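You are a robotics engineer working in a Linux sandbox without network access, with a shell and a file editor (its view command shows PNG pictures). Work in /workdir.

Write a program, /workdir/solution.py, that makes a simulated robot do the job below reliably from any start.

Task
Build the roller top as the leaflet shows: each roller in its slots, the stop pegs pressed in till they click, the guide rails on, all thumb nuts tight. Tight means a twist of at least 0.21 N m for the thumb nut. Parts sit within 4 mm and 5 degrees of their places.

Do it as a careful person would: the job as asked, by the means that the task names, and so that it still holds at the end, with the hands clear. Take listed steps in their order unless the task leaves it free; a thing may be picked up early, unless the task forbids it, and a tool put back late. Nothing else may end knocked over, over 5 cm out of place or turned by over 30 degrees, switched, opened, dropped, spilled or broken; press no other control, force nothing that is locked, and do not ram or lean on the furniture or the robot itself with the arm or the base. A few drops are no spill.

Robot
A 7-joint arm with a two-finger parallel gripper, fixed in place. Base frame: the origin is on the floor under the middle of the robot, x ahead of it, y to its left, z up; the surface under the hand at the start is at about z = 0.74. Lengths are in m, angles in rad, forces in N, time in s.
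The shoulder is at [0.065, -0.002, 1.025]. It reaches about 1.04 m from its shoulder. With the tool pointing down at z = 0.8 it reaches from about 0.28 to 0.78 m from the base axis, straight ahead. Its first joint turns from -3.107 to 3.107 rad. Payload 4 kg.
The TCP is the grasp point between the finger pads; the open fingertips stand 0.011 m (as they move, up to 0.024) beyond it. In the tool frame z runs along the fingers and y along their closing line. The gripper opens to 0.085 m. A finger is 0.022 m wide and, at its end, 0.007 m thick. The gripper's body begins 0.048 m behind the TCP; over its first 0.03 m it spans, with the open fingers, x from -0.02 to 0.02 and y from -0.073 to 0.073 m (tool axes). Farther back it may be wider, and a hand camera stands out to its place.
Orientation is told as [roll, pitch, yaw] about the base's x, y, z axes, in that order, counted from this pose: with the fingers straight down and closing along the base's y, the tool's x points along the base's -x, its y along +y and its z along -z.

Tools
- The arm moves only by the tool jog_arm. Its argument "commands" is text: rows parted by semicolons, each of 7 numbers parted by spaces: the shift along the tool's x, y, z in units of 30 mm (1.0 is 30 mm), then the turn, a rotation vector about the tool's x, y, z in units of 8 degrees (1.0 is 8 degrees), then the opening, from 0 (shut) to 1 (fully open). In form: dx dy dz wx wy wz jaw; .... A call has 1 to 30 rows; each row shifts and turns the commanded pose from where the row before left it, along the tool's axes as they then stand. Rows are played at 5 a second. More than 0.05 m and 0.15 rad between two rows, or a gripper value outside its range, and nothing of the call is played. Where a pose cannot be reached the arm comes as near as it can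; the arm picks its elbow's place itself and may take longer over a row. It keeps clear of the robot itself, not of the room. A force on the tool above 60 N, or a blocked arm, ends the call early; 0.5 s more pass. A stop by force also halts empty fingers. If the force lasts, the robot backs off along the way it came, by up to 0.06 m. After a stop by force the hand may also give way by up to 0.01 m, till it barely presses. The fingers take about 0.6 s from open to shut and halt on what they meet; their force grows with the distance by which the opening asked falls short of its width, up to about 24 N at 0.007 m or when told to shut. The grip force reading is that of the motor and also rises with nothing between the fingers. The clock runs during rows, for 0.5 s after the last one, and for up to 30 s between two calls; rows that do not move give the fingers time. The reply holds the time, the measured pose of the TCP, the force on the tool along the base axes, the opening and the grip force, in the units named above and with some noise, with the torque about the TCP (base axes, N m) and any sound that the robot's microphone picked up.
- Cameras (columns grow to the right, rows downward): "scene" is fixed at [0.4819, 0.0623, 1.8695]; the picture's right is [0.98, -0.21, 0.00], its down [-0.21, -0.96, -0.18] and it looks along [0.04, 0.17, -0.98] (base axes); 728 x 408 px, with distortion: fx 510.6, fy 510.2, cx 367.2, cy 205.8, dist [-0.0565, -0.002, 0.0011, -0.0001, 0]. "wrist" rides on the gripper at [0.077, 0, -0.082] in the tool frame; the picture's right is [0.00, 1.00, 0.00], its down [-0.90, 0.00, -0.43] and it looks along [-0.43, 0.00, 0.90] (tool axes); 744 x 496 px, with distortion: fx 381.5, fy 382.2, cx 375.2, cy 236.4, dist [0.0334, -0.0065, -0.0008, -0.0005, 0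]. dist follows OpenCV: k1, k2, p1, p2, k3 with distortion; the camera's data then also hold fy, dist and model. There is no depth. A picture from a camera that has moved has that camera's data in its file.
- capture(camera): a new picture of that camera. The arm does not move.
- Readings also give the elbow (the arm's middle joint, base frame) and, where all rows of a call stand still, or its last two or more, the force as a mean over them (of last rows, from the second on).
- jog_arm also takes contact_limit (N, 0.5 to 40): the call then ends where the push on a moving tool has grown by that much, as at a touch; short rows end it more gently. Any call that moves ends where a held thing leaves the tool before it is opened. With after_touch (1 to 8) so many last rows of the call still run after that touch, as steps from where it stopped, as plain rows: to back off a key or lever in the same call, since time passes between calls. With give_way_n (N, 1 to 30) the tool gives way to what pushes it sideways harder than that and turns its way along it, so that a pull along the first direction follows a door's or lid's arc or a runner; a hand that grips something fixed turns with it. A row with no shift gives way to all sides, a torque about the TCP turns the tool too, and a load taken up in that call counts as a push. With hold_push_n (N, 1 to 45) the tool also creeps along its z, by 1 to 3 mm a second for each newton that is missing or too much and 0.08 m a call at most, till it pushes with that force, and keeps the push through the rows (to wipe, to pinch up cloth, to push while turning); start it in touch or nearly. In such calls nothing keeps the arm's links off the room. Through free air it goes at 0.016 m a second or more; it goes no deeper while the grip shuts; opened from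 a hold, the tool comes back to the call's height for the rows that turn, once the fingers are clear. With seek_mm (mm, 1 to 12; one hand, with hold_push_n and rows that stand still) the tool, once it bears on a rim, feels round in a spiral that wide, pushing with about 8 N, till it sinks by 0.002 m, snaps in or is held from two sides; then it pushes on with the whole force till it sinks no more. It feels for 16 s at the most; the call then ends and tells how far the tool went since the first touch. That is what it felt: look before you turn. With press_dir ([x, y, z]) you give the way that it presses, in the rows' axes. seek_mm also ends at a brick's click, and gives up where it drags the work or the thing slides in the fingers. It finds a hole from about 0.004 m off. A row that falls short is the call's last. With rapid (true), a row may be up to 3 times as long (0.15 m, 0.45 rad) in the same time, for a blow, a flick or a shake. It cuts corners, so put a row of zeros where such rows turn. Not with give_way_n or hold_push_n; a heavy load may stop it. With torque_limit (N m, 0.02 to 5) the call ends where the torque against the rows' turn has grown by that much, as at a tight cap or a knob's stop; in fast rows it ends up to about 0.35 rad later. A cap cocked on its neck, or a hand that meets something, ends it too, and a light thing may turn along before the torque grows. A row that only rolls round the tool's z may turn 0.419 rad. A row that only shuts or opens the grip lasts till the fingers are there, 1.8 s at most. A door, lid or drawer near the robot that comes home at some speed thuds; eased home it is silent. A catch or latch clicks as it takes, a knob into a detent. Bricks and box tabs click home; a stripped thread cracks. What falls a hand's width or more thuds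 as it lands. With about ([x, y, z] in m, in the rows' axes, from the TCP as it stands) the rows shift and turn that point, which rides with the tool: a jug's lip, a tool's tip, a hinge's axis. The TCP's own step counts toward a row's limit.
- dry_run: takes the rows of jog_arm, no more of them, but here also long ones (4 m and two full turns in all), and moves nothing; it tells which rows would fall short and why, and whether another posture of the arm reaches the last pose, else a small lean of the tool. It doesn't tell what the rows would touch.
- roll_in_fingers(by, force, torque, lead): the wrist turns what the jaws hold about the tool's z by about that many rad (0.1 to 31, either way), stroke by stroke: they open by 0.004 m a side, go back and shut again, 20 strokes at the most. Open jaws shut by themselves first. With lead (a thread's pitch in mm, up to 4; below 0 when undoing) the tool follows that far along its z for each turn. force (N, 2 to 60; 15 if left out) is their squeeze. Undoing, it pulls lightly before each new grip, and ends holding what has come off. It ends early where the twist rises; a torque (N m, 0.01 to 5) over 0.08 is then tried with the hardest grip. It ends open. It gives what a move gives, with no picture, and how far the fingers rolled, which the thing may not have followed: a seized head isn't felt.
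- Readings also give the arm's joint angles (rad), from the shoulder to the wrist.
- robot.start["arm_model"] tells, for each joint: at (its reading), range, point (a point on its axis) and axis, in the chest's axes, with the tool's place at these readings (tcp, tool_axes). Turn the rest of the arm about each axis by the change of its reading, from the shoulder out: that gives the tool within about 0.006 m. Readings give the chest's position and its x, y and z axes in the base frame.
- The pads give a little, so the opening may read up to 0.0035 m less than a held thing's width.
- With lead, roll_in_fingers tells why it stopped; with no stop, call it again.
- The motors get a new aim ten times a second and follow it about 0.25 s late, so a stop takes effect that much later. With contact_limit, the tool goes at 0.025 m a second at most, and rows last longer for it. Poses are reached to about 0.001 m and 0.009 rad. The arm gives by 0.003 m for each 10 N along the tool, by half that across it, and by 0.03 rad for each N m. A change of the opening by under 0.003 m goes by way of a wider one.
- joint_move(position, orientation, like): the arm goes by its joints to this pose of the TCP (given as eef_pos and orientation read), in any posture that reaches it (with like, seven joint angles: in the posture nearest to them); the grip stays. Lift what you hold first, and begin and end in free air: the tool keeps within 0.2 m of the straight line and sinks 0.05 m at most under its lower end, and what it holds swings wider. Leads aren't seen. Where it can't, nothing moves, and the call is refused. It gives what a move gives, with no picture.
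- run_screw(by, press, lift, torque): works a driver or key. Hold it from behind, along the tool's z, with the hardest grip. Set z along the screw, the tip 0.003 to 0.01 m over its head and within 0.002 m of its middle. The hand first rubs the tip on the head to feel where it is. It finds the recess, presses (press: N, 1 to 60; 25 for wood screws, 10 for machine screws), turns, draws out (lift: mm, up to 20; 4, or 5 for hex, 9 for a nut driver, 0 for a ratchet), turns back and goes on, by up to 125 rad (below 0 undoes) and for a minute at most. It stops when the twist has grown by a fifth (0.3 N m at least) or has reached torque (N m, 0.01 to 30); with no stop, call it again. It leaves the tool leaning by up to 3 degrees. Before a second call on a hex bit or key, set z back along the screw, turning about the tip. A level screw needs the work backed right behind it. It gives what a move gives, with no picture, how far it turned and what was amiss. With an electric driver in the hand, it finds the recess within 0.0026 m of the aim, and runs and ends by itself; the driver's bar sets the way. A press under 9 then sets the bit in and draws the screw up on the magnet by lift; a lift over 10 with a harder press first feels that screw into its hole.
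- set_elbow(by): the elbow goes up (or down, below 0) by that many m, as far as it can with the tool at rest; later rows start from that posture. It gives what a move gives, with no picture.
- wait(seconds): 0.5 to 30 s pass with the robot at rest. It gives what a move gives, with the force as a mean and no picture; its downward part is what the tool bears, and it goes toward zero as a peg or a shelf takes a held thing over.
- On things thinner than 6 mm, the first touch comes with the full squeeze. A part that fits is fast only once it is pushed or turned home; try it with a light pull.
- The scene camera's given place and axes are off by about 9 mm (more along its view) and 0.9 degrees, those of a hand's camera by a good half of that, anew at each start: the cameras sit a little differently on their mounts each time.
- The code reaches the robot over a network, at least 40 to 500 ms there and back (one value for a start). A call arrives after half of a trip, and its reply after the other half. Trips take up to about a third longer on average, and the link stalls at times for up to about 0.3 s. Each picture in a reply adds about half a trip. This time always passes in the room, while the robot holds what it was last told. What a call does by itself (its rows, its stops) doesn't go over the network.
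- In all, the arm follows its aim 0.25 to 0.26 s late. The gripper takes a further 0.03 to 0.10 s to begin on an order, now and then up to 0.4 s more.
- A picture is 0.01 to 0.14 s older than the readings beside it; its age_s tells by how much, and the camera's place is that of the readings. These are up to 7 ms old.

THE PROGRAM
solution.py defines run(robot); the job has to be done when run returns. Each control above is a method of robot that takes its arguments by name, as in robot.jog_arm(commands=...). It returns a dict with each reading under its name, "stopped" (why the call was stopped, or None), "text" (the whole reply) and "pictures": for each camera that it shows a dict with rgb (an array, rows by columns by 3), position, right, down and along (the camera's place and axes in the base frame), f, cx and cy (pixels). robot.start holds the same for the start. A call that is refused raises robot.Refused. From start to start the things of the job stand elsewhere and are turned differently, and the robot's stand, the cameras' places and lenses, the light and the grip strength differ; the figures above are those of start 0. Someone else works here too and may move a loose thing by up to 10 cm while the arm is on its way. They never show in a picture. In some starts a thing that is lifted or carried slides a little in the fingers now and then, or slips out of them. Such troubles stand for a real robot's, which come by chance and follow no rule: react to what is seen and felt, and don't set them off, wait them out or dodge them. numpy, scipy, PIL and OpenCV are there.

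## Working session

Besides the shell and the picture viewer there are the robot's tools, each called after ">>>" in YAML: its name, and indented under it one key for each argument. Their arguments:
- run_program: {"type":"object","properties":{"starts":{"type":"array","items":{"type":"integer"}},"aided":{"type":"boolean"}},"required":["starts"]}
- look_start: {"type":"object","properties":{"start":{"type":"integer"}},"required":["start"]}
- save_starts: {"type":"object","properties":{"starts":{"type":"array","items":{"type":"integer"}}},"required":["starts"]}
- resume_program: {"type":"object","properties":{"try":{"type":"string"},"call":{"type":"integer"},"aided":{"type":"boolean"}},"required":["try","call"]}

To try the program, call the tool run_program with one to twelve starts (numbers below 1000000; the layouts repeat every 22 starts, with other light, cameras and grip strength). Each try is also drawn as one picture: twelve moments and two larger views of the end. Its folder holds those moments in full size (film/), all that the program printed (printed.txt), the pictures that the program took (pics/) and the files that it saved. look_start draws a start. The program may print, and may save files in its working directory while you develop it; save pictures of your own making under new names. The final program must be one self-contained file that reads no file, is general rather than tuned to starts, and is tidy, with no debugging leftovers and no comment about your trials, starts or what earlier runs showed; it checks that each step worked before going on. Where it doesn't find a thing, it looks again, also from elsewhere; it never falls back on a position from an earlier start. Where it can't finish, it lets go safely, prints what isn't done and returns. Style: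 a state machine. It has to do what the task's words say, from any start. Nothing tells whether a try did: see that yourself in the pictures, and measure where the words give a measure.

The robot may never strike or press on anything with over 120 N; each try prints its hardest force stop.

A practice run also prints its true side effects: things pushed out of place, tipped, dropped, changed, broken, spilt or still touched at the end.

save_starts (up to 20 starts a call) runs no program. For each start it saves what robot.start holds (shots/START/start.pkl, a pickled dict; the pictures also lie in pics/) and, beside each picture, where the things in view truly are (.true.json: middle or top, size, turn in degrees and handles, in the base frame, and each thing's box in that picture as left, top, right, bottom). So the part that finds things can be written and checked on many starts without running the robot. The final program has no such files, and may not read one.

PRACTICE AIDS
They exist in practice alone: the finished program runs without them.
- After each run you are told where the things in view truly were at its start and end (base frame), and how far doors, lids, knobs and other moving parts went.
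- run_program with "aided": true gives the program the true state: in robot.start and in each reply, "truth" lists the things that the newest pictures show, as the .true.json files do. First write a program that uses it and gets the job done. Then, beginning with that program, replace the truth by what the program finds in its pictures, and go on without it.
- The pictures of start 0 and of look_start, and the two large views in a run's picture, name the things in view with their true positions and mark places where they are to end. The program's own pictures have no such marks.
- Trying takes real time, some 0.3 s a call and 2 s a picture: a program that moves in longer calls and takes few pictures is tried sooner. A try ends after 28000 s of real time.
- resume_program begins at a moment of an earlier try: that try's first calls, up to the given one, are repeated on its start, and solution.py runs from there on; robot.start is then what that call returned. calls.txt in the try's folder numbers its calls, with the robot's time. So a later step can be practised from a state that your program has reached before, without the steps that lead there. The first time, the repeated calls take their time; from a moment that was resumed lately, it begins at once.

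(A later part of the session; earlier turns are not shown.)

```bash
cd /workdir && wc -l dev/p*.py && cat dev/p1_head.py && cat dev/p3_arm.py
```

```text
  642 dev/p1_head.py
  224 dev/p2_find.py
  226 dev/p3_arm.py
  202 dev/p4_plan.py
  563 dev/p5_job.py
 1857 total
"""Builds the roller top: brake rollers, plain rollers, stop pegs, guide rails, thumb nuts.

The scene camera tells roughly where the work lies. Everything else is measured with the wrist
camera, by fitting edge models of the parts to its pictures, and checked by touch.
Lengths are in m, angles in rad, forces in N. Poses are 4 x 4 matrices in the base frame.
"""
import copy
import enum
import functools
import itertools
from dataclasses import dataclass

import cv2
import numpy as np
from scipy.spatial.transform import Rotation

# The frame, from its middle on the table: x toward the peg holes, z up.
FRAME_HALF = 0.175
WALL_IN, WALL_OUT, WALL_TOP = 0.0645, 0.0805, 0.034
SLOT_X = -0.150 + 0.044 * np.arange(7)
SLOT_HALF, SLOT_MOUTH, SLOT_FLOOR = 0.0046, 0.0068, 0.020
PLATE_TOP = 0.007
BAR_X, BAR_TOP = 0.1408, 0.026
HOLE_X, HOLE_Y, HOLE_R, PEG_SEAT_Z = 0.158, 0.028, 0.0053, 0.037
STUD_X, STUD_Y, STUD_R, STUD_TOP = 0.128, 0.0725, 0.0029, 0.0608

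# The parts, each from its middle. Rollers and rails lie along x, pegs and nuts stand along z.
ROLLER_R, ROLLER_BODY, ROLLER_CAP, ROLLER_PIN_R = 0.014, 0.059, 0.062, 0.004
PEG_R, PEG_HALF, PEG_BODY, PEG_PIN_R = 0.00975, 0.025, (-0.0102, 0.0238), 0.0045
RAIL_R, RAIL_HALF, RAIL_HOLE_R = 0.008, 0.170, 0.0036
NUT_R, NUT_HALF, NUT_BODY, NUT_CAP_R, NUT_CAP_Z = 0.0139, 0.0085, (-0.004, 0.0073), 0.0127, 0.0088
NUT_HUB_R, NUT_HUB_Z, NUT_HOLE_R = 0.0095, -0.0083, 0.003

TABLE_Z = 0.74
CARRY_Z = TABLE_Z + 0.078       # nothing that is carried hangs lower
RACK_Z = 0.020
BRAKE_SLOTS = (3, 6)

# The hand and the arm.
TIP = 0.0237
PAD_HALF = 0.011
FULL_OPENING = 0.085
SHOULDER = np.array([0.06, 0.0, 1.025])
UPPER_ARM, FOREARM, WRIST_BACK = 0.4208, 0.3145, 0.3095
NEAREST, REACH, MOST_TWIST = 0.26, 0.726, 2.6
STEEP, MOST_TILT = 0.8, 1.2
CAMERA_LEAN = 0.445

X, Y, Z = np.eye(3)
FLIP = np.diag([1.0, -1.0, -1.0])


# ---------------------------------------------------------------------------------- geometry

def wrap(angle):
    return (angle + np.pi) % (2 * np.pi) - np.pi


def unit(v):
    return v / (np.linalg.norm(v, axis=-1, keepdims=True) + 1e-12)


def ramp(value, low, high):
    return np.clip((value - low) / (high - low), 0, 1)


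def turn(vector):
    return Rotation.from_rotvec(vector).as_matrix()


def turn_of(matrix):
    return Rotation.from_matrix(matrix).as_rotvec()


def pose(position=(0, 0, 0), axes=np.eye(3)):
    result = np.eye(4)
    result[:3, :3], result[:3, 3] = axes, position
    return result


def inverse(p):
    return pose(-p[:3, :3].T @ p[:3, 3], p[:3, :3].T)


def carry(p, points):
    return np.asarray(points) @ p[:3, :3].T + p[:3, 3]


def shifted(p, by):
    return pose(p[:3, 3] + by, p[:3, :3])


def turned(p, vector, about):
    r = turn(vector)
    return pose(about + r @ (p[:3, 3] - about), r @ p[:3, :3])


def yaw_of(p):
    return np.arctan2(p[1, 0], p[0, 0])


def tool_axes(heading, pitch=0.0, roll=0.0):
    """Fingers down with the camera toward heading; pitch swings the fingers that way too."""
    return turn(Z * heading) @ turn(X * (np.pi + roll)) @ turn(Y * pitch)


def apart(a, b):
    return np.linalg.norm(a[:2, 3] - b[:2, 3])


@dataclass
class Solid:
    """A box with rounded edges that may hide a thing or stand in the hand's way."""
    place: np.ndarray
    half: tuple
    radius: float = 0.0

    def distance(self, points):
        q = np.abs(carry(inverse(self.place), points)) - self.half + self.radius
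        return np.linalg.norm(np.maximum(q, 0), axis=-1) + np.minimum(q.max(-1), 0) - self.radius

    def hides(self, points, eye):
        back = inverse(self.place)
        p = carry(back, points)
        ray = carry(back, eye) - p + 1e-9
        half = np.array(self.half) - 0.0004
        a, b = (-half - p) / ray, (half - p) / ray
        enter, leave = np.minimum(a, b).max(1), np.maximum(a, b).min(1)
        return (leave > enter) & (leave > 0) & (enter < 1)


def block(place, low, high):
    low, high = np.array(low), np.array(high)
    return Solid(place @ pose((low + high) / 2), np.abs(high - low) / 2)


def hand_boxes(opening):
    """Corners of the boxes that make up the two fingers, in the tool frame."""
    half, back = opening / 2, 0.013 * (opening / FULL_OPENING) ** 3
    boxes = [((-PAD_HALF, half, -0.014), (PAD_HALF, half + 0.0075, TIP)),
             ((-0.008, half, -0.020), (0.008, half + 0.0135, 0.015)),
             ((-0.019, min(half, 0.012), -0.050), (0.019, half + 0.0135, -0.019)),
             ((-0.0135, half, -0.050), (0.0135, half + 0.033, -0.020))]
    return [(np.array(low) * (1, side, 1) - Z * back, np.array(high) * (1, side, 1) - Z * back)
            for low, high in boxes for side in (-1, 1)]


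def body_boxes(opening):
    """Those of the gripper's body, the camera and the wrist."""
    span = min(opening / 2 + 0.045, 0.073)
    return [((-0.020, -span, -0.078), (0.020, span, -0.048)), ((-0.040, -0.064, -0.150), (0.040, 0.064, -0.078)),
            ((0.040, -0.045, -0.125), (0.102, 0.045, -0.070)), ((-0.062, -0.030, -0.130), (-0.040, 0.030, -0.088)),
            ((-0.048, -0.048, -0.330), (0.082, 0.048, -0.150))]


def skin(low, high, spacing):
    """Points on the faces of a box."""
    ticks = [np.linspace(a, b, int(abs(b - a) / spacing) + 2) for a, b in zip(low, high)]
    points = np.array(list(itertools.product(*ticks)))
    return points[(np.isclose(points, low) | np.isclose(points, high)).any(1)]


@functools.lru_cache(maxsize=None)
def hand_points(opening):
    return np.vstack([skin(*box, 0.009) for box in hand_boxes(opening)] +
                     [skin(*box, 0.025) for box in body_boxes(opening)])


def corners(low, high):
    return np.array(list(itertools.product(*zip(low, high))))


# ---------------------------------------------------------------------------------- pictures

CLIPPED = 250
TABLE_OVER_PLATE = np.array([2.66, 2.52, 2.17])


def table_tint(picture):
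    """The commonest bright colour of a downward picture, which is that of the table."""
    rgb = picture["rgb"][::4, ::4].reshape(-1, 3) + 1.0
    rgb = rgb[(rgb.mean(1) > min(np.median(rgb.mean(1)), 130)) & (rgb.max(1) < CLIPPED)]
    hue = np.log(rgb[:, [0, 2]] / rgb[:, [1]])
    counts, red, blue = np.histogram2d(*hue.T, bins=100, range=[(-0.75, 0.75)] * 2)
    i, j = np.unravel_index(cv2.GaussianBlur(counts, (0, 0), 1.2).argmax(), counts.shape)
    return np.median(rgb[np.abs(hue - (red[i], blue[j])).max(1) < 0.05], axis=0)


def camera_pose(picture):
    axes = np.array([picture["right"], picture["down"], picture["along"]]).T
    return pose(picture["position"], turn(turn_of(axes)))


class View:
    """A picture with its camera. That of the wrist sits at mount on the tool."""

    def __init__(self, picture, tint, tool=None, mount=None, opening=None, margin=4):
        self.picture, self.tool, self.opening = picture, tool, opening
        self.rgb = cv2.GaussianBlur(picture["rgb"].astype(np.float32), (0, 0), 0.7)
        self.size = np.array(self.rgb.shape[1::-1])
        self.tint = np.float32(tint)
        self.layers = {}
        self.set_mount(mount, margin)

    def set_mount(self, mount, margin=4):
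        """Places the camera, and marks the pixels that the fingers leave open."""
        self.camera = camera_pose(self.picture) if self.tool is None else self.tool @ mount
        self.eye = self.camera[:3, 3]
        fingers = [] if self.tool is None else [block(self.tool, *box) for box in hand_boxes(self.opening)]
        self.open = self.beside(fingers, margin)

    def beside(self, solids, margin):
        """Marks the pixels that show none of the solids."""
        covered = np.zeros(self.rgb.shape[:2], np.uint8)
        for solid in solids:
            half = np.array(solid.half) - 0.25 * solid.radius
            outline = self.project(carry(solid.place, corners(-half, half)))
            cv2.fillConvexPoly(covered, cv2.convexHull(outline.astype(np.int32)), 1)
        return np.float32(cv2.dilate(covered, np.ones((2 * margin + 1,) * 2, np.uint8)) == 0)

    def without(self, solids):
        """The same view with those solids blanked out."""
        view = copy.copy(self)
        view.open = self.open * self.beside(solids, 1)
        return view

    def project(self, points):
        p = self.picture
        q = (points - self.eye) @ self.camera[:3, :3]
        depth = np.maximum(q[..., 2], 1e-3)
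        x, y = np.clip(q[..., 0] / depth, -2, 2), np.clip(q[..., 1] / depth, -2, 2)
        k1, k2, p1, p2 = p["dist"][:4]
        r = x * x + y * y
        gain = 1 + k1 * r + k2 * r * r
        return np.stack([p["f"] * (x * gain + 2 * p1 * x * y + p2 * (r + 2 * x * x)) + p["cx"],
                         p["fy"] * (y * gain + p1 * (r + 2 * y * y) + 2 * p2 * x * y) + p["cy"]], -1)

    @staticmethod
    def read(image, pixels, how=cv2.INTER_LINEAR):
        pixels = np.float32(pixels)
        return cv2.remap(image, pixels[..., 0], pixels[..., 1], how)

    def colour(self, name):
        """How much each pixel looks like the named colour, from 0 to 1."""
        if not self.layers:
            raw = cv2.GaussianBlur(self.rgb, (0, 0), 0.7)
            soft = (raw + 2) / self.tint
            soft = np.where(raw > CLIPPED, soft.max(2, keepdims=True), soft)    # glare passes for table
            r, g, b = soft[..., 0], soft[..., 1], soft[..., 2]
            cool, green = np.log(b / r), np.log(g / r)
            plain = ramp(np.abs(cool), 0.15, 0.08) * ramp(np.abs(green), 0.10, 0.05)
            lit = g[(plain > 0.9) & (g > 0.5)]
            value = soft.mean(2) / (np.median(lit) if lit.size > 0.05 * g.size else 1.0)
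            table = plain * ramp(value, 0.35, 0.5)
            red = ramp(green, -0.55, -0.85) * ramp(cool, -0.2, -0.4)
            yellow = ramp(np.log(b / g), -0.16, -0.32) * ramp(green / np.minimum(cool, -0.01), 0.36, 0.27)
            grey = ramp(cool, 0.06, 0.15) * ramp(cool, 0.9, 0.6)
            dark = ramp(value, 0.62, 0.42) * ramp(cool, -0.2, -0.05) * ramp(cool, 0.9, 0.6)
            self.layers = {
                "table": table, "thing": 1 - table, "red": red, "yellow": yellow,
                "blue": ramp(cool, 0.6, 0.95) * ramp(np.log(b / g), 0.3, 0.5),
                "grey": grey * ramp(value, 0.27, 0.42),
                "paper": np.maximum(grey * ramp(value, 0.25, 0.4), 0.5 * (raw.min(2) > CLIPPED)),
                "dark": np.maximum(dark, grey * ramp(value, 0.85, 0.65)),
                "wood": ramp(cool, -0.15, -0.28) * ramp(green, -0.1, -0.18) * (1 - red) * (1 - yellow)}
        return np.float32(self.layers[name])


def plate_tint(view, frame):
    """The table's colour in this light, judged by the frame's dark floor, which no glare washes out."""
    pixels = view.project(carry(frame, skin((-0.11, -0.04, PLATE_TOP), (0.11, 0.04, PLATE_TOP), 0.005)))[None]
    return TABLE_OVER_PLATE * np.median(view.read(view.rgb, pixels)[view.read(view.open, pixels) > 0.9] + 1, axis=0)


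def share(views, colour, points, solids=()):
    """The mean of a colour over the points, wherever they are in sight."""
    total, count = 0.0, 0
    for view in views:
        visible = in_sight(points, view.eye, solids)
        if len(visible):
            pixels = view.project(visible)[None]
            seen = view.read(view.open, pixels) > 0.9
            total, count = total + view.read(view.colour(colour), pixels)[seen].sum(), count + seen.sum()
    return total / max(count, 1)


def from_above(views, colour, centre, radius, step):
    """A map of a colour on the level plane through centre, from -0.5 to 0.5 (0: unseen), and its points."""
    ticks = np.arange(-radius, radius, step)
    grid = centre + ticks[None, :, None] * X + ticks[:, None, None] * Y
    total = count = np.zeros(grid.shape[:2], np.float32)
    for view in views:
        pixels = view.project(grid)
        seen = view.read(view.open, pixels) > 0.9
        total, count = total + (view.read(view.colour(colour), pixels) - 0.5) * seen, count + seen
    return total / np.maximum(count, 1), grid


# ------------------------------------------------------------------------------- edge models
# An edge sample is a row: its point, the way its edge runs, and the way into its surface.

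def line(a, b, count, inward=Z):
    a, b = np.array(a, float), np.array(b, float)
    points = a + (b - a) * (np.arange(count)[:, None] + 1) / (count + 1)
    return np.hstack([points, np.tile(unit(b - a), (count, 1)), np.tile(inward, (count, 1))])


def ring(centre, radius, count, axis=Z, inward=1.0):
    u = Y if axis[0] else X
    angle = np.arange(count)[:, None] * 2 * np.pi / count
    out = np.cos(angle) * u + np.sin(angle) * np.cross(axis, u)
    return np.hstack([centre + radius * out, np.cross(axis, out), -inward * out])


def flanks(eye, axis, radius, low, high, count, base=np.zeros(3)):
    """The two straight edges that a cylinder shows to the eye."""
    toward = eye - base - ((eye - base) @ axis) * axis
    cosine = min(radius / np.linalg.norm(toward), 0.9)
    edges = []
    for side in (-1, 1):
        out = cosine * unit(toward) + side * np.sqrt(1 - cosine ** 2) * np.cross(axis, unit(toward))
        edges.append(line(base + radius * out + low * axis, base + radius * out + high * axis, count, -out))
    return np.vstack(edges)


def cylinder(eye, axis, radius, low, high, count, capped=False):
    """The outline of a cylinder; if capped, that of its side alone."""
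    edges = [flanks(eye, axis, radius, low, high, count)]
    for end, way in ((low, -axis), (high, axis)):
        rim = ring(end * axis, radius, 40, axis)
        side_seen = (unit(eye - rim[:, :3]) * -rim[:, 6:]).sum(1)
        if (eye - end * axis) @ way > 0 and not capped:
            edges.append(rim[side_seen < 0])
        else:
            rim[:, 6:] = -way
            edges.append(rim[side_seen > (0.25 if capped else 0)])
    return np.vstack(edges)


def roller_edges(eye):
    return cylinder(eye, X, ROLLER_R, -ROLLER_BODY, ROLLER_BODY, 30, capped=True)


def peg_edges(eye):
    return cylinder(eye, Z, PEG_R, *PEG_BODY, 10)


def nut_edges(eye):
    cap = ring(NUT_CAP_Z * Z, NUT_CAP_R, 40)
    near = ((unit(eye - cap[:, :3]) * cap[:, 6:]).sum(1) < 0.1) & (unit(eye)[2] > 0.3)
    return np.vstack([cylinder(eye, Z, NUT_R, *NUT_BODY, 4), cap[near]])


def pin_edges(eye):
    pin = cylinder(eye, Z, PEG_PIN_R, 0.001 - PEG_HALF, PEG_BODY[0], 8, capped=eye[2] > -PEG_HALF)
    body = block(pose(), (-PEG_R, -PEG_R, PEG_BODY[0]), (PEG_R, PEG_R, PEG_BODY[1]))
    return in_sight(pin, eye, [body])


def hub_edges(eye):
    if unit(eye)[2] < -0.5:
        return ring(NUT_HUB_Z * Z, NUT_HOLE_R, 24)
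    hub = cylinder(eye, Z, NUT_HUB_R, NUT_HUB_Z, NUT_BODY[0], 4)
    body = block(pose(), (-NUT_CAP_R, -NUT_CAP_R, NUT_BODY[0]), (NUT_CAP_R, NUT_CAP_R, NUT_HALF))
    return in_sight(hub[hub[:, 2] < NUT_BODY[0] - 0.0005], eye, [body])


def rail_edges(eye):
    half = np.array([RAIL_HALF, RAIL_R, RAIL_R])
< truncated lines 377-569 >
...s):
        others = [body for body in bodies if body is not own]
        taken.append(profiles(view, k, place @ local, [*solids, *others, *frame_solids(place)], span))
        if taken[-1] is not None:
            taken[-1].trust = 0.4       # they have some play in their seats
    return [p for p in taken if p is not None]


def vote(views, kind, place, solids, play, axes, built):
    """The change of pose within play that brings the most edge samples onto edges."""
    changes = np.vstack([np.zeros(6), SCATTER * play])
    score = np.zeros(len(changes))
    for view in views:
        scale = view.picture["f"] / np.linalg.norm(view.eye - place[:3, 3])
        span = np.clip(scale * (max(play[:3]) + 0.5 * max(kind.half) * max(play[3:])), 4, 60)
        for p in all_profiles(view, kind, place, solids, span, built):
            soft = cv2.GaussianBlur(np.float32(np.tanh(p.strength / 0.08)), (0, 1), 1 + span / 8, sigmaY=0.01)
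            index = (p.rows(place[:3, 3], axes) @ changes.T - p.offsets[0]) / PROFILE_STEP + 0.5
            score += np.take_along_axis(soft, np.clip(index, 0, soft.shape[1] - 1).astype(int), 1).sum(0)
    return changes[(score * (1 - 0.03 * ((changes / play) ** 2).sum(1))).argmax()]


def fit(views, kind, guess, play, solids=(), axes=None, search=True, built=()):
    """Fits a model. play bounds the shifts along and the turns about the given axes."""
    axes = guess[:3, :3] if axes is None else axes
    play = np.maximum(play, 1e-6)
    place, total = guess, np.zeros(6)
    if search:
        for part in (1.0, 0.35):
            change = vote(views, kind, place, solids, play * part, axes, built)
            place, total = nudged(place, change, axes), total + change
    for span in (4.0, 3.0, 2.5):
        taken = [p for view in views for p in all_profiles(view, kind, place, solids, span, built)]
        if not taken:
            return Fit(guess)
        rows = np.vstack([p.rows(place[:3, 3], axes) for p in taken])
        offsets, valid = (np.concatenate(part) for part in zip(*(p.peaks() for p in taken)))
        trust = np.concatenate([np.full(len(p.points), p.trust) for p in taken])
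        rows, offsets = rows * trust[:, None], offsets * trust
        change = robust_step(rows[valid], offsets[valid], play / 2, -total)
        place, total = nudged(place, change, axes), total + change
    good = valid & (np.abs(offsets - rows @ change) < (1.6 if kind is NUT else 1.1))
    return Fit(place, good.mean(), int(good.sum()), len(good))


def slide_to_holes(views, rail, reach=0.055):
    """The rail's pose, slid along its length till its holes are where they are seen; None if none is seen."""
    shifts = np.arange(-reach, reach, 0.0005)
    score = np.zeros(len(shifts))
    for view, x in itertools.product(views, (-STUD_X, STUD_X)):
        hole, face = [-0.0015 * X, 0 * X, 0.0015 * X], [-0.008 * np.sign(x) * X, -0.0055 * Y, 0.0055 * Y]
        pixels = view.project(carry(rail, np.array(hole + face)[:, None] + (x + shifts)[:, None] * X + RAIL_R * Z))
        red = view.read(view.rgb, pixels)[..., 0] + 5
        seen = (view.read(view.open, pixels).min(0) > 0.9) & (view.read(view.colour("yellow"), pixels)[3:].min(0) > 0.3)
        score += seen * np.maximum(0.9 - red[:3].mean(0) / red[3:].min(0), 0)
    return rail @ pose(shifts[score.argmax()] * X) if score.max() > 0.15 else None


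def calibrate(views, places, mount):
    """The camera's true mount and the frame's pose, from the frame as fitted in each view."""
    place = places[0]
    prior = np.array([0.02, 0.02, 0.0005, 1e-5, 1e-5, 0.05] + [0.006] * 3 + [0.01] * 3)
    total = np.zeros(12)
    total[2] = place[2, 3] - TABLE_Z
    for span in (2.5, 5.0, 4.0, 3.0, 2.5, 2.5):
        rows, offsets = [], []
        for view, own in zip(views, places):
            p = profiles(view, FRAME, own, (), span)
            offset, valid = p.peaks()
            gap = p.points - carry(place @ inverse(own), p.points)
            offsets.append((offset + (p.slope * gap).sum(1))[valid])
            rows.append(np.hstack([p.rows(place[:3, 3], np.eye(3)), -p.rows(view.eye, view.camera[:3, :3])])[valid])
        rows, offsets = np.vstack(rows), np.concatenate(offsets)
        change = robust_step(rows, offsets, prior, -total, scale=2.0 if places[0] is places[-1] else 20.0)
        total += change
        place = nudged(place, change[:6], np.eye(3))
        mount = mount @ pose(change[6:9], turn(change[9:]))
        places = [place] * len(views)
        for view in views:
            view.set_mount(mount, 8)
    return mount, place


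# --------------------------------------------------------------------------------------- arm

ROW_SHIFT, ROW_TURN, ROWS_PER_CALL = 0.03, np.radians(8), 30
UPRIGHT = np.diag([-1.0, 1.0, -1.0])
CAMERA_IN_TOOL = pose((0.077, 0, -0.082), turn(Y * -CAMERA_LEAN) @ turn(Z * np.pi / 2))


class Trouble(Exception):
    """A step did not go as it should."""


def azimuth_of(point):
    return np.arctan2(point[1] - SHOULDER[1], point[0] - SHOULDER[0])


def radius_of(point):
    return np.linalg.norm(point[:2] - SHOULDER[:2])


def around(azimuth, radius, height):
    return SHOULDER * (1, 1, 0) + (radius * np.cos(azimuth), radius * np.sin(azimuth), height)


def between(a, b):
    """The shift and the turn that lead from one pose to another, in base axes."""
    return np.r_[b[:3, 3] - a[:3, 3], turn_of(b[:3, :3] @ a[:3, :3].T)]


def posture(tool):
    """With the elbow up: the wrist's distance from the shoulder, the upper arm's lean, the wrist's bend
    in the arm's plane, and the tool's lean out of that plane."""
    wrist = tool[:3, 3] - WRIST_BACK * tool[:3, 2] - SHOULDER
    stretch = np.linalg.norm(wrist)
    slope = np.arccos(wrist[2] / stretch)
    upper, fore = (np.arccos(np.clip((a * a + stretch ** 2 - b * b) / (2 * a * stretch), -1, 1))
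                   for a, b in ((UPPER_ARM, FOREARM), (FOREARM, UPPER_ARM)))
    outward, aside, up = tool[:3, 2] @ turn(Z * np.arctan2(wrist[1], wrist[0]))
    return stretch, slope - upper, np.pi - slope - fore - np.arctan2(outward, -up), abs(aside)


def within_reach(tool):
    """The pose, shifted in or out as far as the arm needs to reach it at ease."""
    outward = 0.003 * turn(Z * azimuth_of(tool[:3, 3])) @ X
    for _ in range(100):
        stretch, lean, *_ = posture(tool)
        if stretch > REACH:
            tool = shifted(tool, -outward)
        elif stretch < NEAREST or lean < 0.28:
            tool = shifted(tool, outward)
        else:
            break
    return tool


def polar(tool):
    """Azimuth, radius, height, twist (0 with the camera outward), pitch and roll."""
    azimuth = azimuth_of(tool[:3, 3])
    heading, roll, pitch = Rotation.from_matrix(tool[:3, :3] @ FLIP).as_euler("ZXY")
    return np.array([azimuth, radius_of(tool[:3, 3]), tool[2, 3], wrap(heading - azimuth), -pitch, roll])


def from_polar(q):
    return pose(around(*q[:3]), tool_axes(q[0] + q[3], q[4], q[5]))


def viewpoint(target, distance, heading, pitch=CAMERA_LEAN):
    """The tool pose at which the camera looks at the target from that far."""
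    axes = tool_axes(heading, pitch) @ CAMERA_IN_TOOL[:3, :3]
    return within_reach(pose(target - distance * axes[:, 2], axes) @ inverse(CAMERA_IN_TOOL))


class Arm:
    """Moves the tool. aim is where it has been told to be, tool is where it is."""

    def __init__(self, robot):
        self.robot, self.reply = robot, robot.start
        self.aim, self.jaw = self.tool, self.opening
        self.keep_off, self.heard = [], ""
        self.burden = np.zeros((0, 3))      # points of what the hand holds, in the tool frame

    @property
    def tool(self):
        axes = Rotation.from_euler("xyz", self.reply["orientation"]).as_matrix() @ UPRIGHT
        return pose(self.reply["eef_pos"], axes)

    @property
    def opening(self):
        return self.reply["opening"]

    @property
    def stopped(self):
        return self.reply["stopped"]

    @property
    def force(self):
        return np.array(self.reply.get("mean force", self.reply["ft_force"]))

    def play(self, rows, **limits):
        """Plays rows of (pose, opening). Tells whether all of them were played."""
        for first in range(0, len(rows), ROWS_PER_CALL):
            lines = []
            for target, self.jaw in rows[first:first + ROWS_PER_CALL]:
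                step, self.aim = inverse(self.aim) @ target, target
                numbers = (*step[:3, 3] / ROW_SHIFT, *turn_of(step[:3, :3]) / ROW_TURN,
                           np.clip(self.jaw / FULL_OPENING, 0, 1))
                lines.append(" ".join(f"{n:.5f}" for n in numbers))
            self.reply = self.robot.jog_arm(commands=";".join(lines), **limits)
            self.heard += str(self.reply.get("heard", ""))
            trace(self, limits)  #D
            if self.stopped or "hold_push_n" in limits:
                self.aim = self.tool
            if self.stopped:
                return False
        return True

    def rows_along(self, waypoints, jaw, step, start=None):
        rows, start = [], self.aim if start is None else start
        for goal in waypoints:
            change = between(start, goal)
            count = int(max(np.linalg.norm(change[:3]) / step, np.linalg.norm(change[3:]) / 0.14)) + 1
            rows += [(nudged(start, change * (k + 1) / count, np.eye(3)), jaw) for k in range(count)]
            start = goal
        return rows

    def move(self, *waypoints, jaw=None, step=0.035, rest=1):
        """Goes through free air, straight from each pose to the next."""
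        self.run(self.rows_along(waypoints, self.jaw if jaw is None else jaw, step), rest)

    def run(self, rows, rest):
        if not self.play(rows + rows[-1:] * rest):
            raise Trouble(f"the arm was stopped: {self.stopped}")
        miss = between(self.aim, self.tool)
        distance = np.linalg.norm(miss[:3])
        self.aim = nudged(self.aim, (0.25 if distance < 0.0016 else 0.8) * miss, np.eye(3))
        if distance > 0.012:
            log(self.reply['text'])  #D
            raise Trouble("the arm did not get there")

    def travel(self, goal, height, jaw=None, rest=3):
        """Rises to the height, swings round the base, never with a steep tool, and comes down on the goal."""
        self.raise_elbow()
        start, end = polar(self.aim), polar(goal)
        joint = self.reply["joint angles"][6]
        start[3] = joint + wrap(start[3] - joint)
        start[2], end[2] = max(start[2], height), max(end[2], height)
        knots = [start] + [q * (1, 1, 1, 1, 0, 0) for q in (start, end) if np.hypot(*q[4:]) > STEEP] + [end]
        route = []
        for a, b in zip(knots, knots[1:]):
            change = np.abs(b - a)
            count = int(max(np.hypot(change[0] * max(a[1], b[1]), np.hypot(*change[1:3])) / 0.033,
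                            (change[0] + np.linalg.norm(change[3:])) / 0.13)) + 2
            route += [self.cleared(from_polar(q)) for q in np.linspace(a, b, count)]
        rise = self.rows_along(route[:1], self.jaw, 0.02)
        self.run(rise + self.rows_along(route[1:] + [goal], self.jaw if jaw is None else jaw, 0.035, route[0]), rest)

    def cleared(self, tool):
        """The pose, raised till the burden hangs clear, and drawn in from what stands tall."""
        tool = within_reach(shifted(tool, Z * (CARRY_Z - carry(tool, self.burden)[:, 2].min(initial=CARRY_Z))))
        inward = -0.005 * turn(Z * azimuth_of(tool[:3, 3])) @ X
        points = np.vstack([hand_points(0.05), self.burden])
        for _ in range(30):
            if all(solid.distance(carry(tool, points)).min() > 0.015 for solid in self.keep_off):
                break
            tool = shifted(tool, inward)
        return tool

    def raise_elbow(self):
        """Brings the arm back to its plain posture, with the elbow up, if it has strayed from it."""
        joints, wrist = self.reply["joint angles"], carry(self.tool, -WRIST_BACK * Z)
        if joints[1] < 0 or abs(joints[2]) > 1.4 or abs(joints[4]) > 1.9:
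            if self.aim[2, 3] < 0.97:
                eased = self.aim @ pose(axes=turn(Z * 0.2 * joints[6]))
                self.move(within_reach(shifted(eased, Z * (0.97 - self.aim[2, 3]))))
            azimuth = float(azimuth_of(wrist))
            self.reply = self.robot.joint_move(position=around(azimuth, 0.42, 1.03).tolist(),
                                               orientation=[0.0, 0.0, wrap(azimuth - np.pi)],
                                               like=[azimuth, 0.35, 0.0, 1.57, 0.0, 1.22, 0.0])
            self.aim = self.tool
            log('unfolded', joints, self.reply['joint angles'], self.reply['text'])  #D
        elif abs((self.reply["elbow"] - SHOULDER) @ unit(np.cross(Z, wrist - SHOULDER))) > 0.1:
            log('elbow', self.reply['elbow'], self.reply['joint angles'])  #D
            self.reply = self.robot.set_elbow(by=0.2)
            self.aim = self.tool
            log('   ->', self.reply['elbow'], self.reply['joint angles'])  #D

    def come_to_rest(self):
        """Aims at where the tool is, and rolls the last joint off its end stop if it has got there."""
        self.aim, joint = self.tool, self.reply["joint angles"][6]
        if abs(joint) > 2.95:
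            self.play(self.rolling(0.2 * np.sign(joint), self.jaw, 0.1))
            self.aim = self.tool

    def settle(self, *waypoints, step=0.02):
        """Like move, but corrects what the arm falls short by, as long as it touches nothing."""
        self.move(*waypoints, step=step)
        for _ in range(3):
            miss = between(self.tool, waypoints[-1])
            if np.linalg.norm(self.force) > 8:
                raise Trouble("the hand has met something")
            if np.linalg.norm(miss[:2]) < 0.0011 and abs(miss[2]) < 0.0016:
                break
            self.move(waypoints[-1])

    def feel(self, by, limit, step=0.005):
        """Goes on by that much, or till a touch. Tells whether there was a touch."""
        return not self.play(self.rows_along([shifted(self.aim, by)], self.jaw, step), contact_limit=limit)

    def lift(self, by, limit):
        """Draws what is held straight up. Tells whether it has come free."""
        blocked = self.feel(Z * by, limit)
        return not blocked and np.linalg.norm(self.force) < 5 and np.linalg.norm(self.reply["wrist_torque"]) < 0.6

    def bear_down(self, poses, force, **more):
        """Goes through the poses, all the while pushing down with that force."""
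        down = (self.aim[:3, :3].T @ -Z).round(4).tolist()
        self.play([(p, self.jaw) for p in poses], hold_push_n=force, press_dir=down, **more)

    def grip(self, opening, rest=0):
        self.play([(self.aim, opening)] * (1 + rest))

    def rolling(self, by, jaw, step):
        """The rows that turn the tool about its own axis."""
        count = int(abs(by) / step) + 1
        return [(self.aim @ pose(axes=turn(Z * by * (k + 1) / count)), jaw) for k in range(count)]
```

```bash
cd /workdir && cat dev/lg.sh && dev/lg.sh 022_start221 90 240 all | cut -c1-260 | head -120
```

```text
#!/bin/bash
# lg.sh run t0 t1 [all]
awk -v a=$2 -v b=$3 -v all=$4 '$1>=a && $1<=b && (all!="" || $2!=".")' /workdir/runs/$1/log.txt | sed 's/; the commanded pose is now the measured one//; s/  */ /g' | cut -c1-190
 99.9 . [0.2127 -0.6455 0.8509] e [-0.4 -0.6 1.90 1.10 1.70 3.00] F [0.4 0.2 0.1] T [-0.01 -0.01 0.05] o 0.0466 0 
 99.9 picture 15
 99.9 part 0.9778 88 [-2.51 0.332 2.46 0 -0 -3.13] (true-est [0.4 -0.4 0.3] -124.00 90)
 101.9 . [0.2107 -0.6456 0.8014] e [0.1 -1.00 -2.00 1.10 1.70 -1.80] F [0.2 0.1 -0.1] T [0.02 0.02 -0.02] o 0.0466 0.2 
 101.9 picture 16
 101.9 part 0.9773 86 [-0.2004 -0.3982 -0.149 0 -0 0.2487] (true-est [0.6 0 0.4] -124.00 90)
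 103.4 . [0.2109 -0.6453 0.8038] e [0.5 -0.3 0.5 1.10 1.70 -2.10] F [0.3 -0.3 -0.3] T [-0.01 -0.04 0.01] o 0.0466 0 
 105.4 . {'contact_limit': 6} [0.2107 -0.6453 0.7722] e [0.3 -0.3 0.9 0.8 1.20 -1.60] F [0.1 -0.8 -0.6] T [-0.02 0 0] o 0.0466 0.1 
 106.4 . [0.2105 -0.645 0.7713] e [0.1 0 0 -0.3 -4.00 -1.60] F [-0 -0.2 0.1] T [-0.03 -0.05 -0.03] o 0.0277 37.50 
 108.7 . {'contact_limit': 8} [0.2114 -0.645 0.8066] e [1.00 0 0.3 -0.3 -4.00 -0.6] F [-0.5 -0.2 -0.7] T [-0.02 0.03 -0.02] o 0.0277 38.00 
 108.7 == ALIGN (brake roller slot 4)
 110.7 . [0.3474 -0.5653 0.8459] e [-1.20 -0.5 1.20 -8.10 1.00 -0.7] F [0.4 -0.5 0.3] T [0 -0.02 0.04] o 0.0345 0 
 112.1 . [0.3479 -0.5648 0.8458] e [-0.7 -0 1.10 -6.50 -0.2 -0.7] F [-0 0.2 -0.1] T [-0.01 -0.01 0.02] o 0 26.70 
 112.1 DROPPED brake roller 0.3426 [0.3476 -0.5646 0.8332] [0.1651 -0.0065 0.0932] 0
 112.1 TROUBLE injected
 112.1 == RECOVER (brake roller slot 4)
 113.2 . [0.3479 -0.5648 0.8458] e [0 0 0 0 0 0] F [0.1 0.3 0.3] T [0.03 0 -0.03] o 0.0361 0.1 
 114.4 . [0.3482 -0.5634 0.8804] e [0.3 1.20 -0.4 0 0 0] F [-0.1 0.1 1.10] T [-0.02 0.01 -0.01] o 0.0361 0.1 
 114.4 == SEARCH None
 117.6 . [0.3805 -0.5544 0.9831] e [1.40 0.5 0.1 1.80 -2.60 3.40] F [-0.1 -0 0.2] T [0.02 -0.04 0.01] o 0.085 0 
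 117.6 picture 17
 121.7 . [0.3631 -0.5953 0.9824] e [0.5 -1.20 -0.6 1.80 -1.30 1.30] F [-0.1 0 -0] T [-0.02 0.02 -0.04] o 0.085 0.1 
 121.7 picture 18
 125.8 . [0.3215 -0.5841 0.9823] e [0.4 0.3 -0.7 0.6 -0.8 -0.9] F [-0.1 0.3 0.3] T [-0.04 0 0.01] o 0.085 0 
 125.8 picture 19
 125.8 frame (0.6938 0.6976 0.6976) 589 [-1.39 -0.7043 0 0 -0 -2.79]
 125.8 stray? brake roller 0.9555 [0.3016 -0.5656 0.75] 73.00 [0.3057 -0.5685 0.7529] 0 0.9999
 125.8 stray [0.3057 -0.5685 0.7529] 0 0.9999 (true-est [-0.7 -0.5 1.10] -129.00 90)
 125.8 == CHOOSE None
 125.8 job brake roller slot 4 10.55 [-1.18 0.6189 0.7806 0.4824 0.1384 0.2407] 0.046 [-0.8095 0.5954 0.7924 0.0712 0.15 0] [0 -0 0.0287]
 125.8 == PICK (brake roller slot 4)
 144.5 . [0.2775 -0.5796 0.8573] e [-0.2 -0.9 -0.2 2.50 -1.80 -0.8] F [0.1 0 0.2] T [-0.01 0.04 0.01] o 0.0463 0 
 144.5 picture 20
 144.5 part 0.8696 80 [-0.4219 0.3122 -0.9399 0.0522 -0.0488 6.31] (true-est [-0.3 -0.8 2.00] -129.00 90)
 146.5 . [0.2885 -0.5738 0.8104] e [-1.20 0.2 -0 1.80 -2.50 1.90] F [0.4 -0 -0.5] T [-0.01 0.01 -0.02] o 0.0463 0 
 146.5 picture 21
 146.5 part 0.8667 78 [-0.4976 -0.1308 0.8363 0.0054 -0.005 0.6485] (true-est [0.2 -0.7 1.20] -129.00 90)
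 147.9 . [0.2886 -0.5741 0.8115] e [-0.6 0 0.2 1.80 -2.50 1.20] F [-0.5 0 0.7] T [-0.02 0.03 0.01] o 0.0463 0.1 
 150.0 . {'contact_limit': 6} [0.2983 -0.5714 0.7818] e [0.9 -0.3 1.30 1.40 -1.80 0.9] F [-1.10 -0.1 1.70] T [0.03 -0.02 0.01] o 0.0463 0.4 
 151.2 . [0.2998 -0.5721 0.7861] e [2.40 -1.00 5.60 3.10 -7.40 -0.4] F [-0.5 1.90 7.90] T [0.16 -0.01 0.09] o 0.0198 38.10 
 151.2 TROUBLE the fingers did not close on the brake roller
 151.2 == RECOVER (brake roller slot 4)
 152.6 . [0.2997 -0.572 0.786] e [-0.1 0.1 -0.1 1.50 -1.30 0.3] F [-0.1 0.2 0.4] T [0.01 0.04 -0.02] o 0.0365 0.1 
 153.8 . [0.2893 -0.5743 0.8131] e [-1.30 1.30 -6.60 -4.10 10.30 -1.40] F [0.8 0.4 -0.4] T [-0.04 -0.01 -0.01] o 0.0365 0 
 153.8 == SEARCH None
 157.5 . [0.337 -0.56 0.9531] e [0.1 0.6 0.1 4.60 2.10 2.20] F [0.2 -0 0.2] T [-0.04 0.02 -0.03] o 0.0851 0 
 157.5 picture 22
 161.6 . [0.3172 -0.5988 0.9532] e [-0.6 -0.1 0.2 3.80 -3.80 2.00] F [-0 0.1 -0.1] T [-0.02 -0.01 -0.02] o 0.0851 0 
 161.6 picture 23
 165.7 . [0.277 -0.5866 0.9535] e [-0.1 -0.2 0.5 -3.60 -3.50 -4.00] F [-0.2 0.1 0.2] T [0.02 -0.01 0.02] o 0.0851 0.1 
 165.7 picture 24
 165.7 frame (0.712 0.7136 0.712) 450 [0.1387 -0.1759 -0 0 -0 -2.37]
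 165.7 stray? brake roller 0.9654 [0.3068 -0.5663 0.75] 79.50 [0.3074 -0.5676 0.7523] 0 0.9998
 165.7 stray [0.3074 -0.5676 0.7523] 0 0.9998 (true-est [-0.4 -0.4 1.70] -130.00 90)
 165.7 == CHOOSE None
 165.7 job brake roller slot 7 13.19 [-1.18 0.6102 0.7812 0.478 0.4291 0.24] 0.046 [-1.03 0.6094 0.7935 0.2878 0.45 0] [0 -0 0.0327]
 165.7 == PICK (brake roller slot 7)
 184.8 . [0.2551 -0.555 0.8515] e [-0.7 0.9 -0.3 1.50 -0 -0.8] F [-0.1 -0 -0.1] T [-0.01 -0.02 -0.01] o 0.0459 0.1 
 184.8 picture 25
 184.8 part 0.913 84 [-0.0184 0.0903 -0.6038 0.1591 -0.1333 10.24] (true-est [-0.4 -0.5 2.30] -130.00 90)
 186.8 . [0.2775 -0.5606 0.8081] e [-0.2 0.5 -0.7 1.30 0.1 -0] F [0.1 -0.3 -0.3] T [0.01 0.03 -0.01] o 0.0459 0 
 186.8 picture 26
 186.8 part 0.9022 83 [-0.1475 -0.3187 0.0634 0.0047 -0.0039 0.3022] (true-est [-0.2 -0.2 2.30] -130.00 90)
 188.2 . [0.2774 -0.5606 0.808] e [-0.1 0.8 -0.9 1.30 0.1 -0.3] F [0 0 -0.3] T [-0.01 0 0.06] o 0.0459 0.1 
 190.6 . {'contact_limit': 6} [0.291 -0.5648 0.7834] e [-1.20 -0.2 2.80 1.60 -0.6 0.2] F [0.5 0 0.5] T [0.02 -0.02 -0.02] o 0.0459 0.4 stopped in row 7: the force on the tool changed by as m
 190.6 TROUBLE the fingers met something on their way to the brake roller
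 190.6 == RECOVER (brake roller slot 7)
 191.7 . [0.291 -0.5644 0.7834] e [0 0.4 0 0 0 0] F [-0.2 0 -0.1] T [-0.01 -0.01 -0.01] o 0.0537 0.1 
 192.9 . [0.2749 -0.5608 0.8138] e [-0 0.6 -0.5 -0 0 -2.00] F [0.6 0.5 -0.6] T [-0.06 -0.01 0.02] o 0.0537 0.1 
 192.9 == SEARCH None
 196.5 . [0.3384 -0.5582 0.9539] e [-0.9 1.70 0.9 -0.2 1.00 -2.20] F [0.3 0.4 0.2] T [-0.01 0.01 0] o 0.085 0.2 
 196.5 picture 27
 200.6 . [0.3209 -0.5979 0.9526] e [0.5 0.2 -0.4 0.8 -1.80 6.80] F [0 0.1 0.3] T [0.02 -0.04 -0.02] o 0.085 0.1 
 200.6 picture 28
 204.7 . [0.2798 -0.5869 0.9526] e [0.2 -1.00 -0.4 -4.70 -1.90 0.1] F [-0.2 0.1 -0] T [-0.03 0.02 -0.01] o 0.085 0.1 
 204.7 picture 29
 204.7 frame (0.7488 0.7473 0.7488) 477 [-0.2594 0.0829 -0 0 -0 1.87]
 204.7 stray? brake roller 0.9641 [0.3062 -0.5658 0.75] 71.50 [0.3073 -0.5676 0.752] 0 0.9999
 204.7 stray [0.3073 -0.5676 0.752] 0 0.9999 (true-est [-0.3 -0.4 2.00] -130.00 90)
 204.7 == CHOOSE None
 204.7 job brake roller slot 4 14.02 [-1.17 0.6277 0.7799 0.4689 -0.2113 0.2398] 0.046 [-0.8086 0.6055 0.7928 0.0697 -0.2 0] [0 0 0.0293]
 204.7 == PICK (brake roller slot 4)
 223.1 . [0.301 -0.585 0.8552] e [-7.60 16.80 -0.6 -0.4 1.30 2.10] F [-0.7 -0.6 0.2] T [0.07 0 0.01] o 0.0462 0.1 
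 223.1 time_s: 223.1
 223.1 TROUBLE the arm did not get there
 223.1 == RECOVER (brake roller slot 4)
 224.2 . [0.3007 -0.5852 0.8557] e [-0.3 -0.2 0.5 -0.4 -2.20 -0.2] F [-0 -0.2 0] T [0.02 0 0.01] o 0.054 0 
 225.0 . [0.3007 -0.5851 0.8556] e [-0.8 10.80 -32.80 -0.4 -2.20 -0.2] F [0 0.1 -0.2] T [0 0 0.03] o 0.054 0.1 
 225.0 time_s: 225.0
 225.0 TROUBLE the arm did not get there
 225.0 == RECOVER None
 225.8 . [0.3007 -0.5851 0.8556] e [-0.4 10.90 -33.30 0 0 0] F [0.4 0.7 -0.4] T [-0.01 -0.04 -0.02] o 0.054 0.2 
 225.8 time_s: 225.8
 225.8 TROUBLE the arm did not get there
 225.8 == RECOVER None
 226.6 . [0.3007 -0.5851 0.8556] e [-0.4 10.90 -33.30 0 0 0] F [-1.10 -0.1 0] T [-0.03 0.02 0.02] o 0.054 0 
 226.6 time_s: 226.6
 226.6 TROUBLE the arm did not get there
 226.6 == RECOVER None
 227.5 . [0.3007 -0.5851 0.8556] e [-0.4 10.90 -33.30 0 0 0] F [-0.4 -0.1 -0.7] T [-0.03 0 0.01] o 0.054 0.1 
 227.5 time_s: 227.5
 227.5 TROUBLE the arm did not get there
 227.5 == RECOVER None
 228.3 . [0.3007 -0.5851 0.8556] e [-0.4 10.90 -33.30 0 0 0] F [0 0.2 -0.1] T [0 -0.01 0.01] o 0.054 0.1 
 228.3 time_s: 228.3
 228.3 TROUBLE the arm did not get there
 228.3 == RECOVER None
 229.1 . [0.3009 -0.5846 0.8567] e [-0.2 11.40 -32.20 0 0 0] F [-0.7 0.2 -0.3] T [-0.03 0.02 0] o 0.054 0 
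 229.1 time_s: 229.1
 229.1 TROUBLE the arm did not get there
 229.1 == RECOVER None
 229.9 . [0.3007 -0.5849 0.8576] e [-0.6 10.60 -32.40 0 0 0] F [-0.5 0.1 0.2] T [0.03 0.01 0.01] o 0.054 0.1 
 229.9 time_s: 229.9
 229.9 TROUBLE the arm did not get there
 229.9 == RECOVER None
 230.8 . [0.3007 -0.5848 0.8574] e [-0.4 11.00 -33.50 0 0 0] F [0.1 -0.1 0.3] T [0 -0.01 0.01] o 0.054 0.1 
 230.8 time_s: 230.8
 230.8 TROUBLE the arm did not get there
 230.8 == RECOVER None
 231.6 . [0.3007 -0.5849 0.8575] e [-0.4 10.80 -33.20 0 0 0] F [0.2 0.1 0.3] T [0 0 0.01] o 0.054 0 
```

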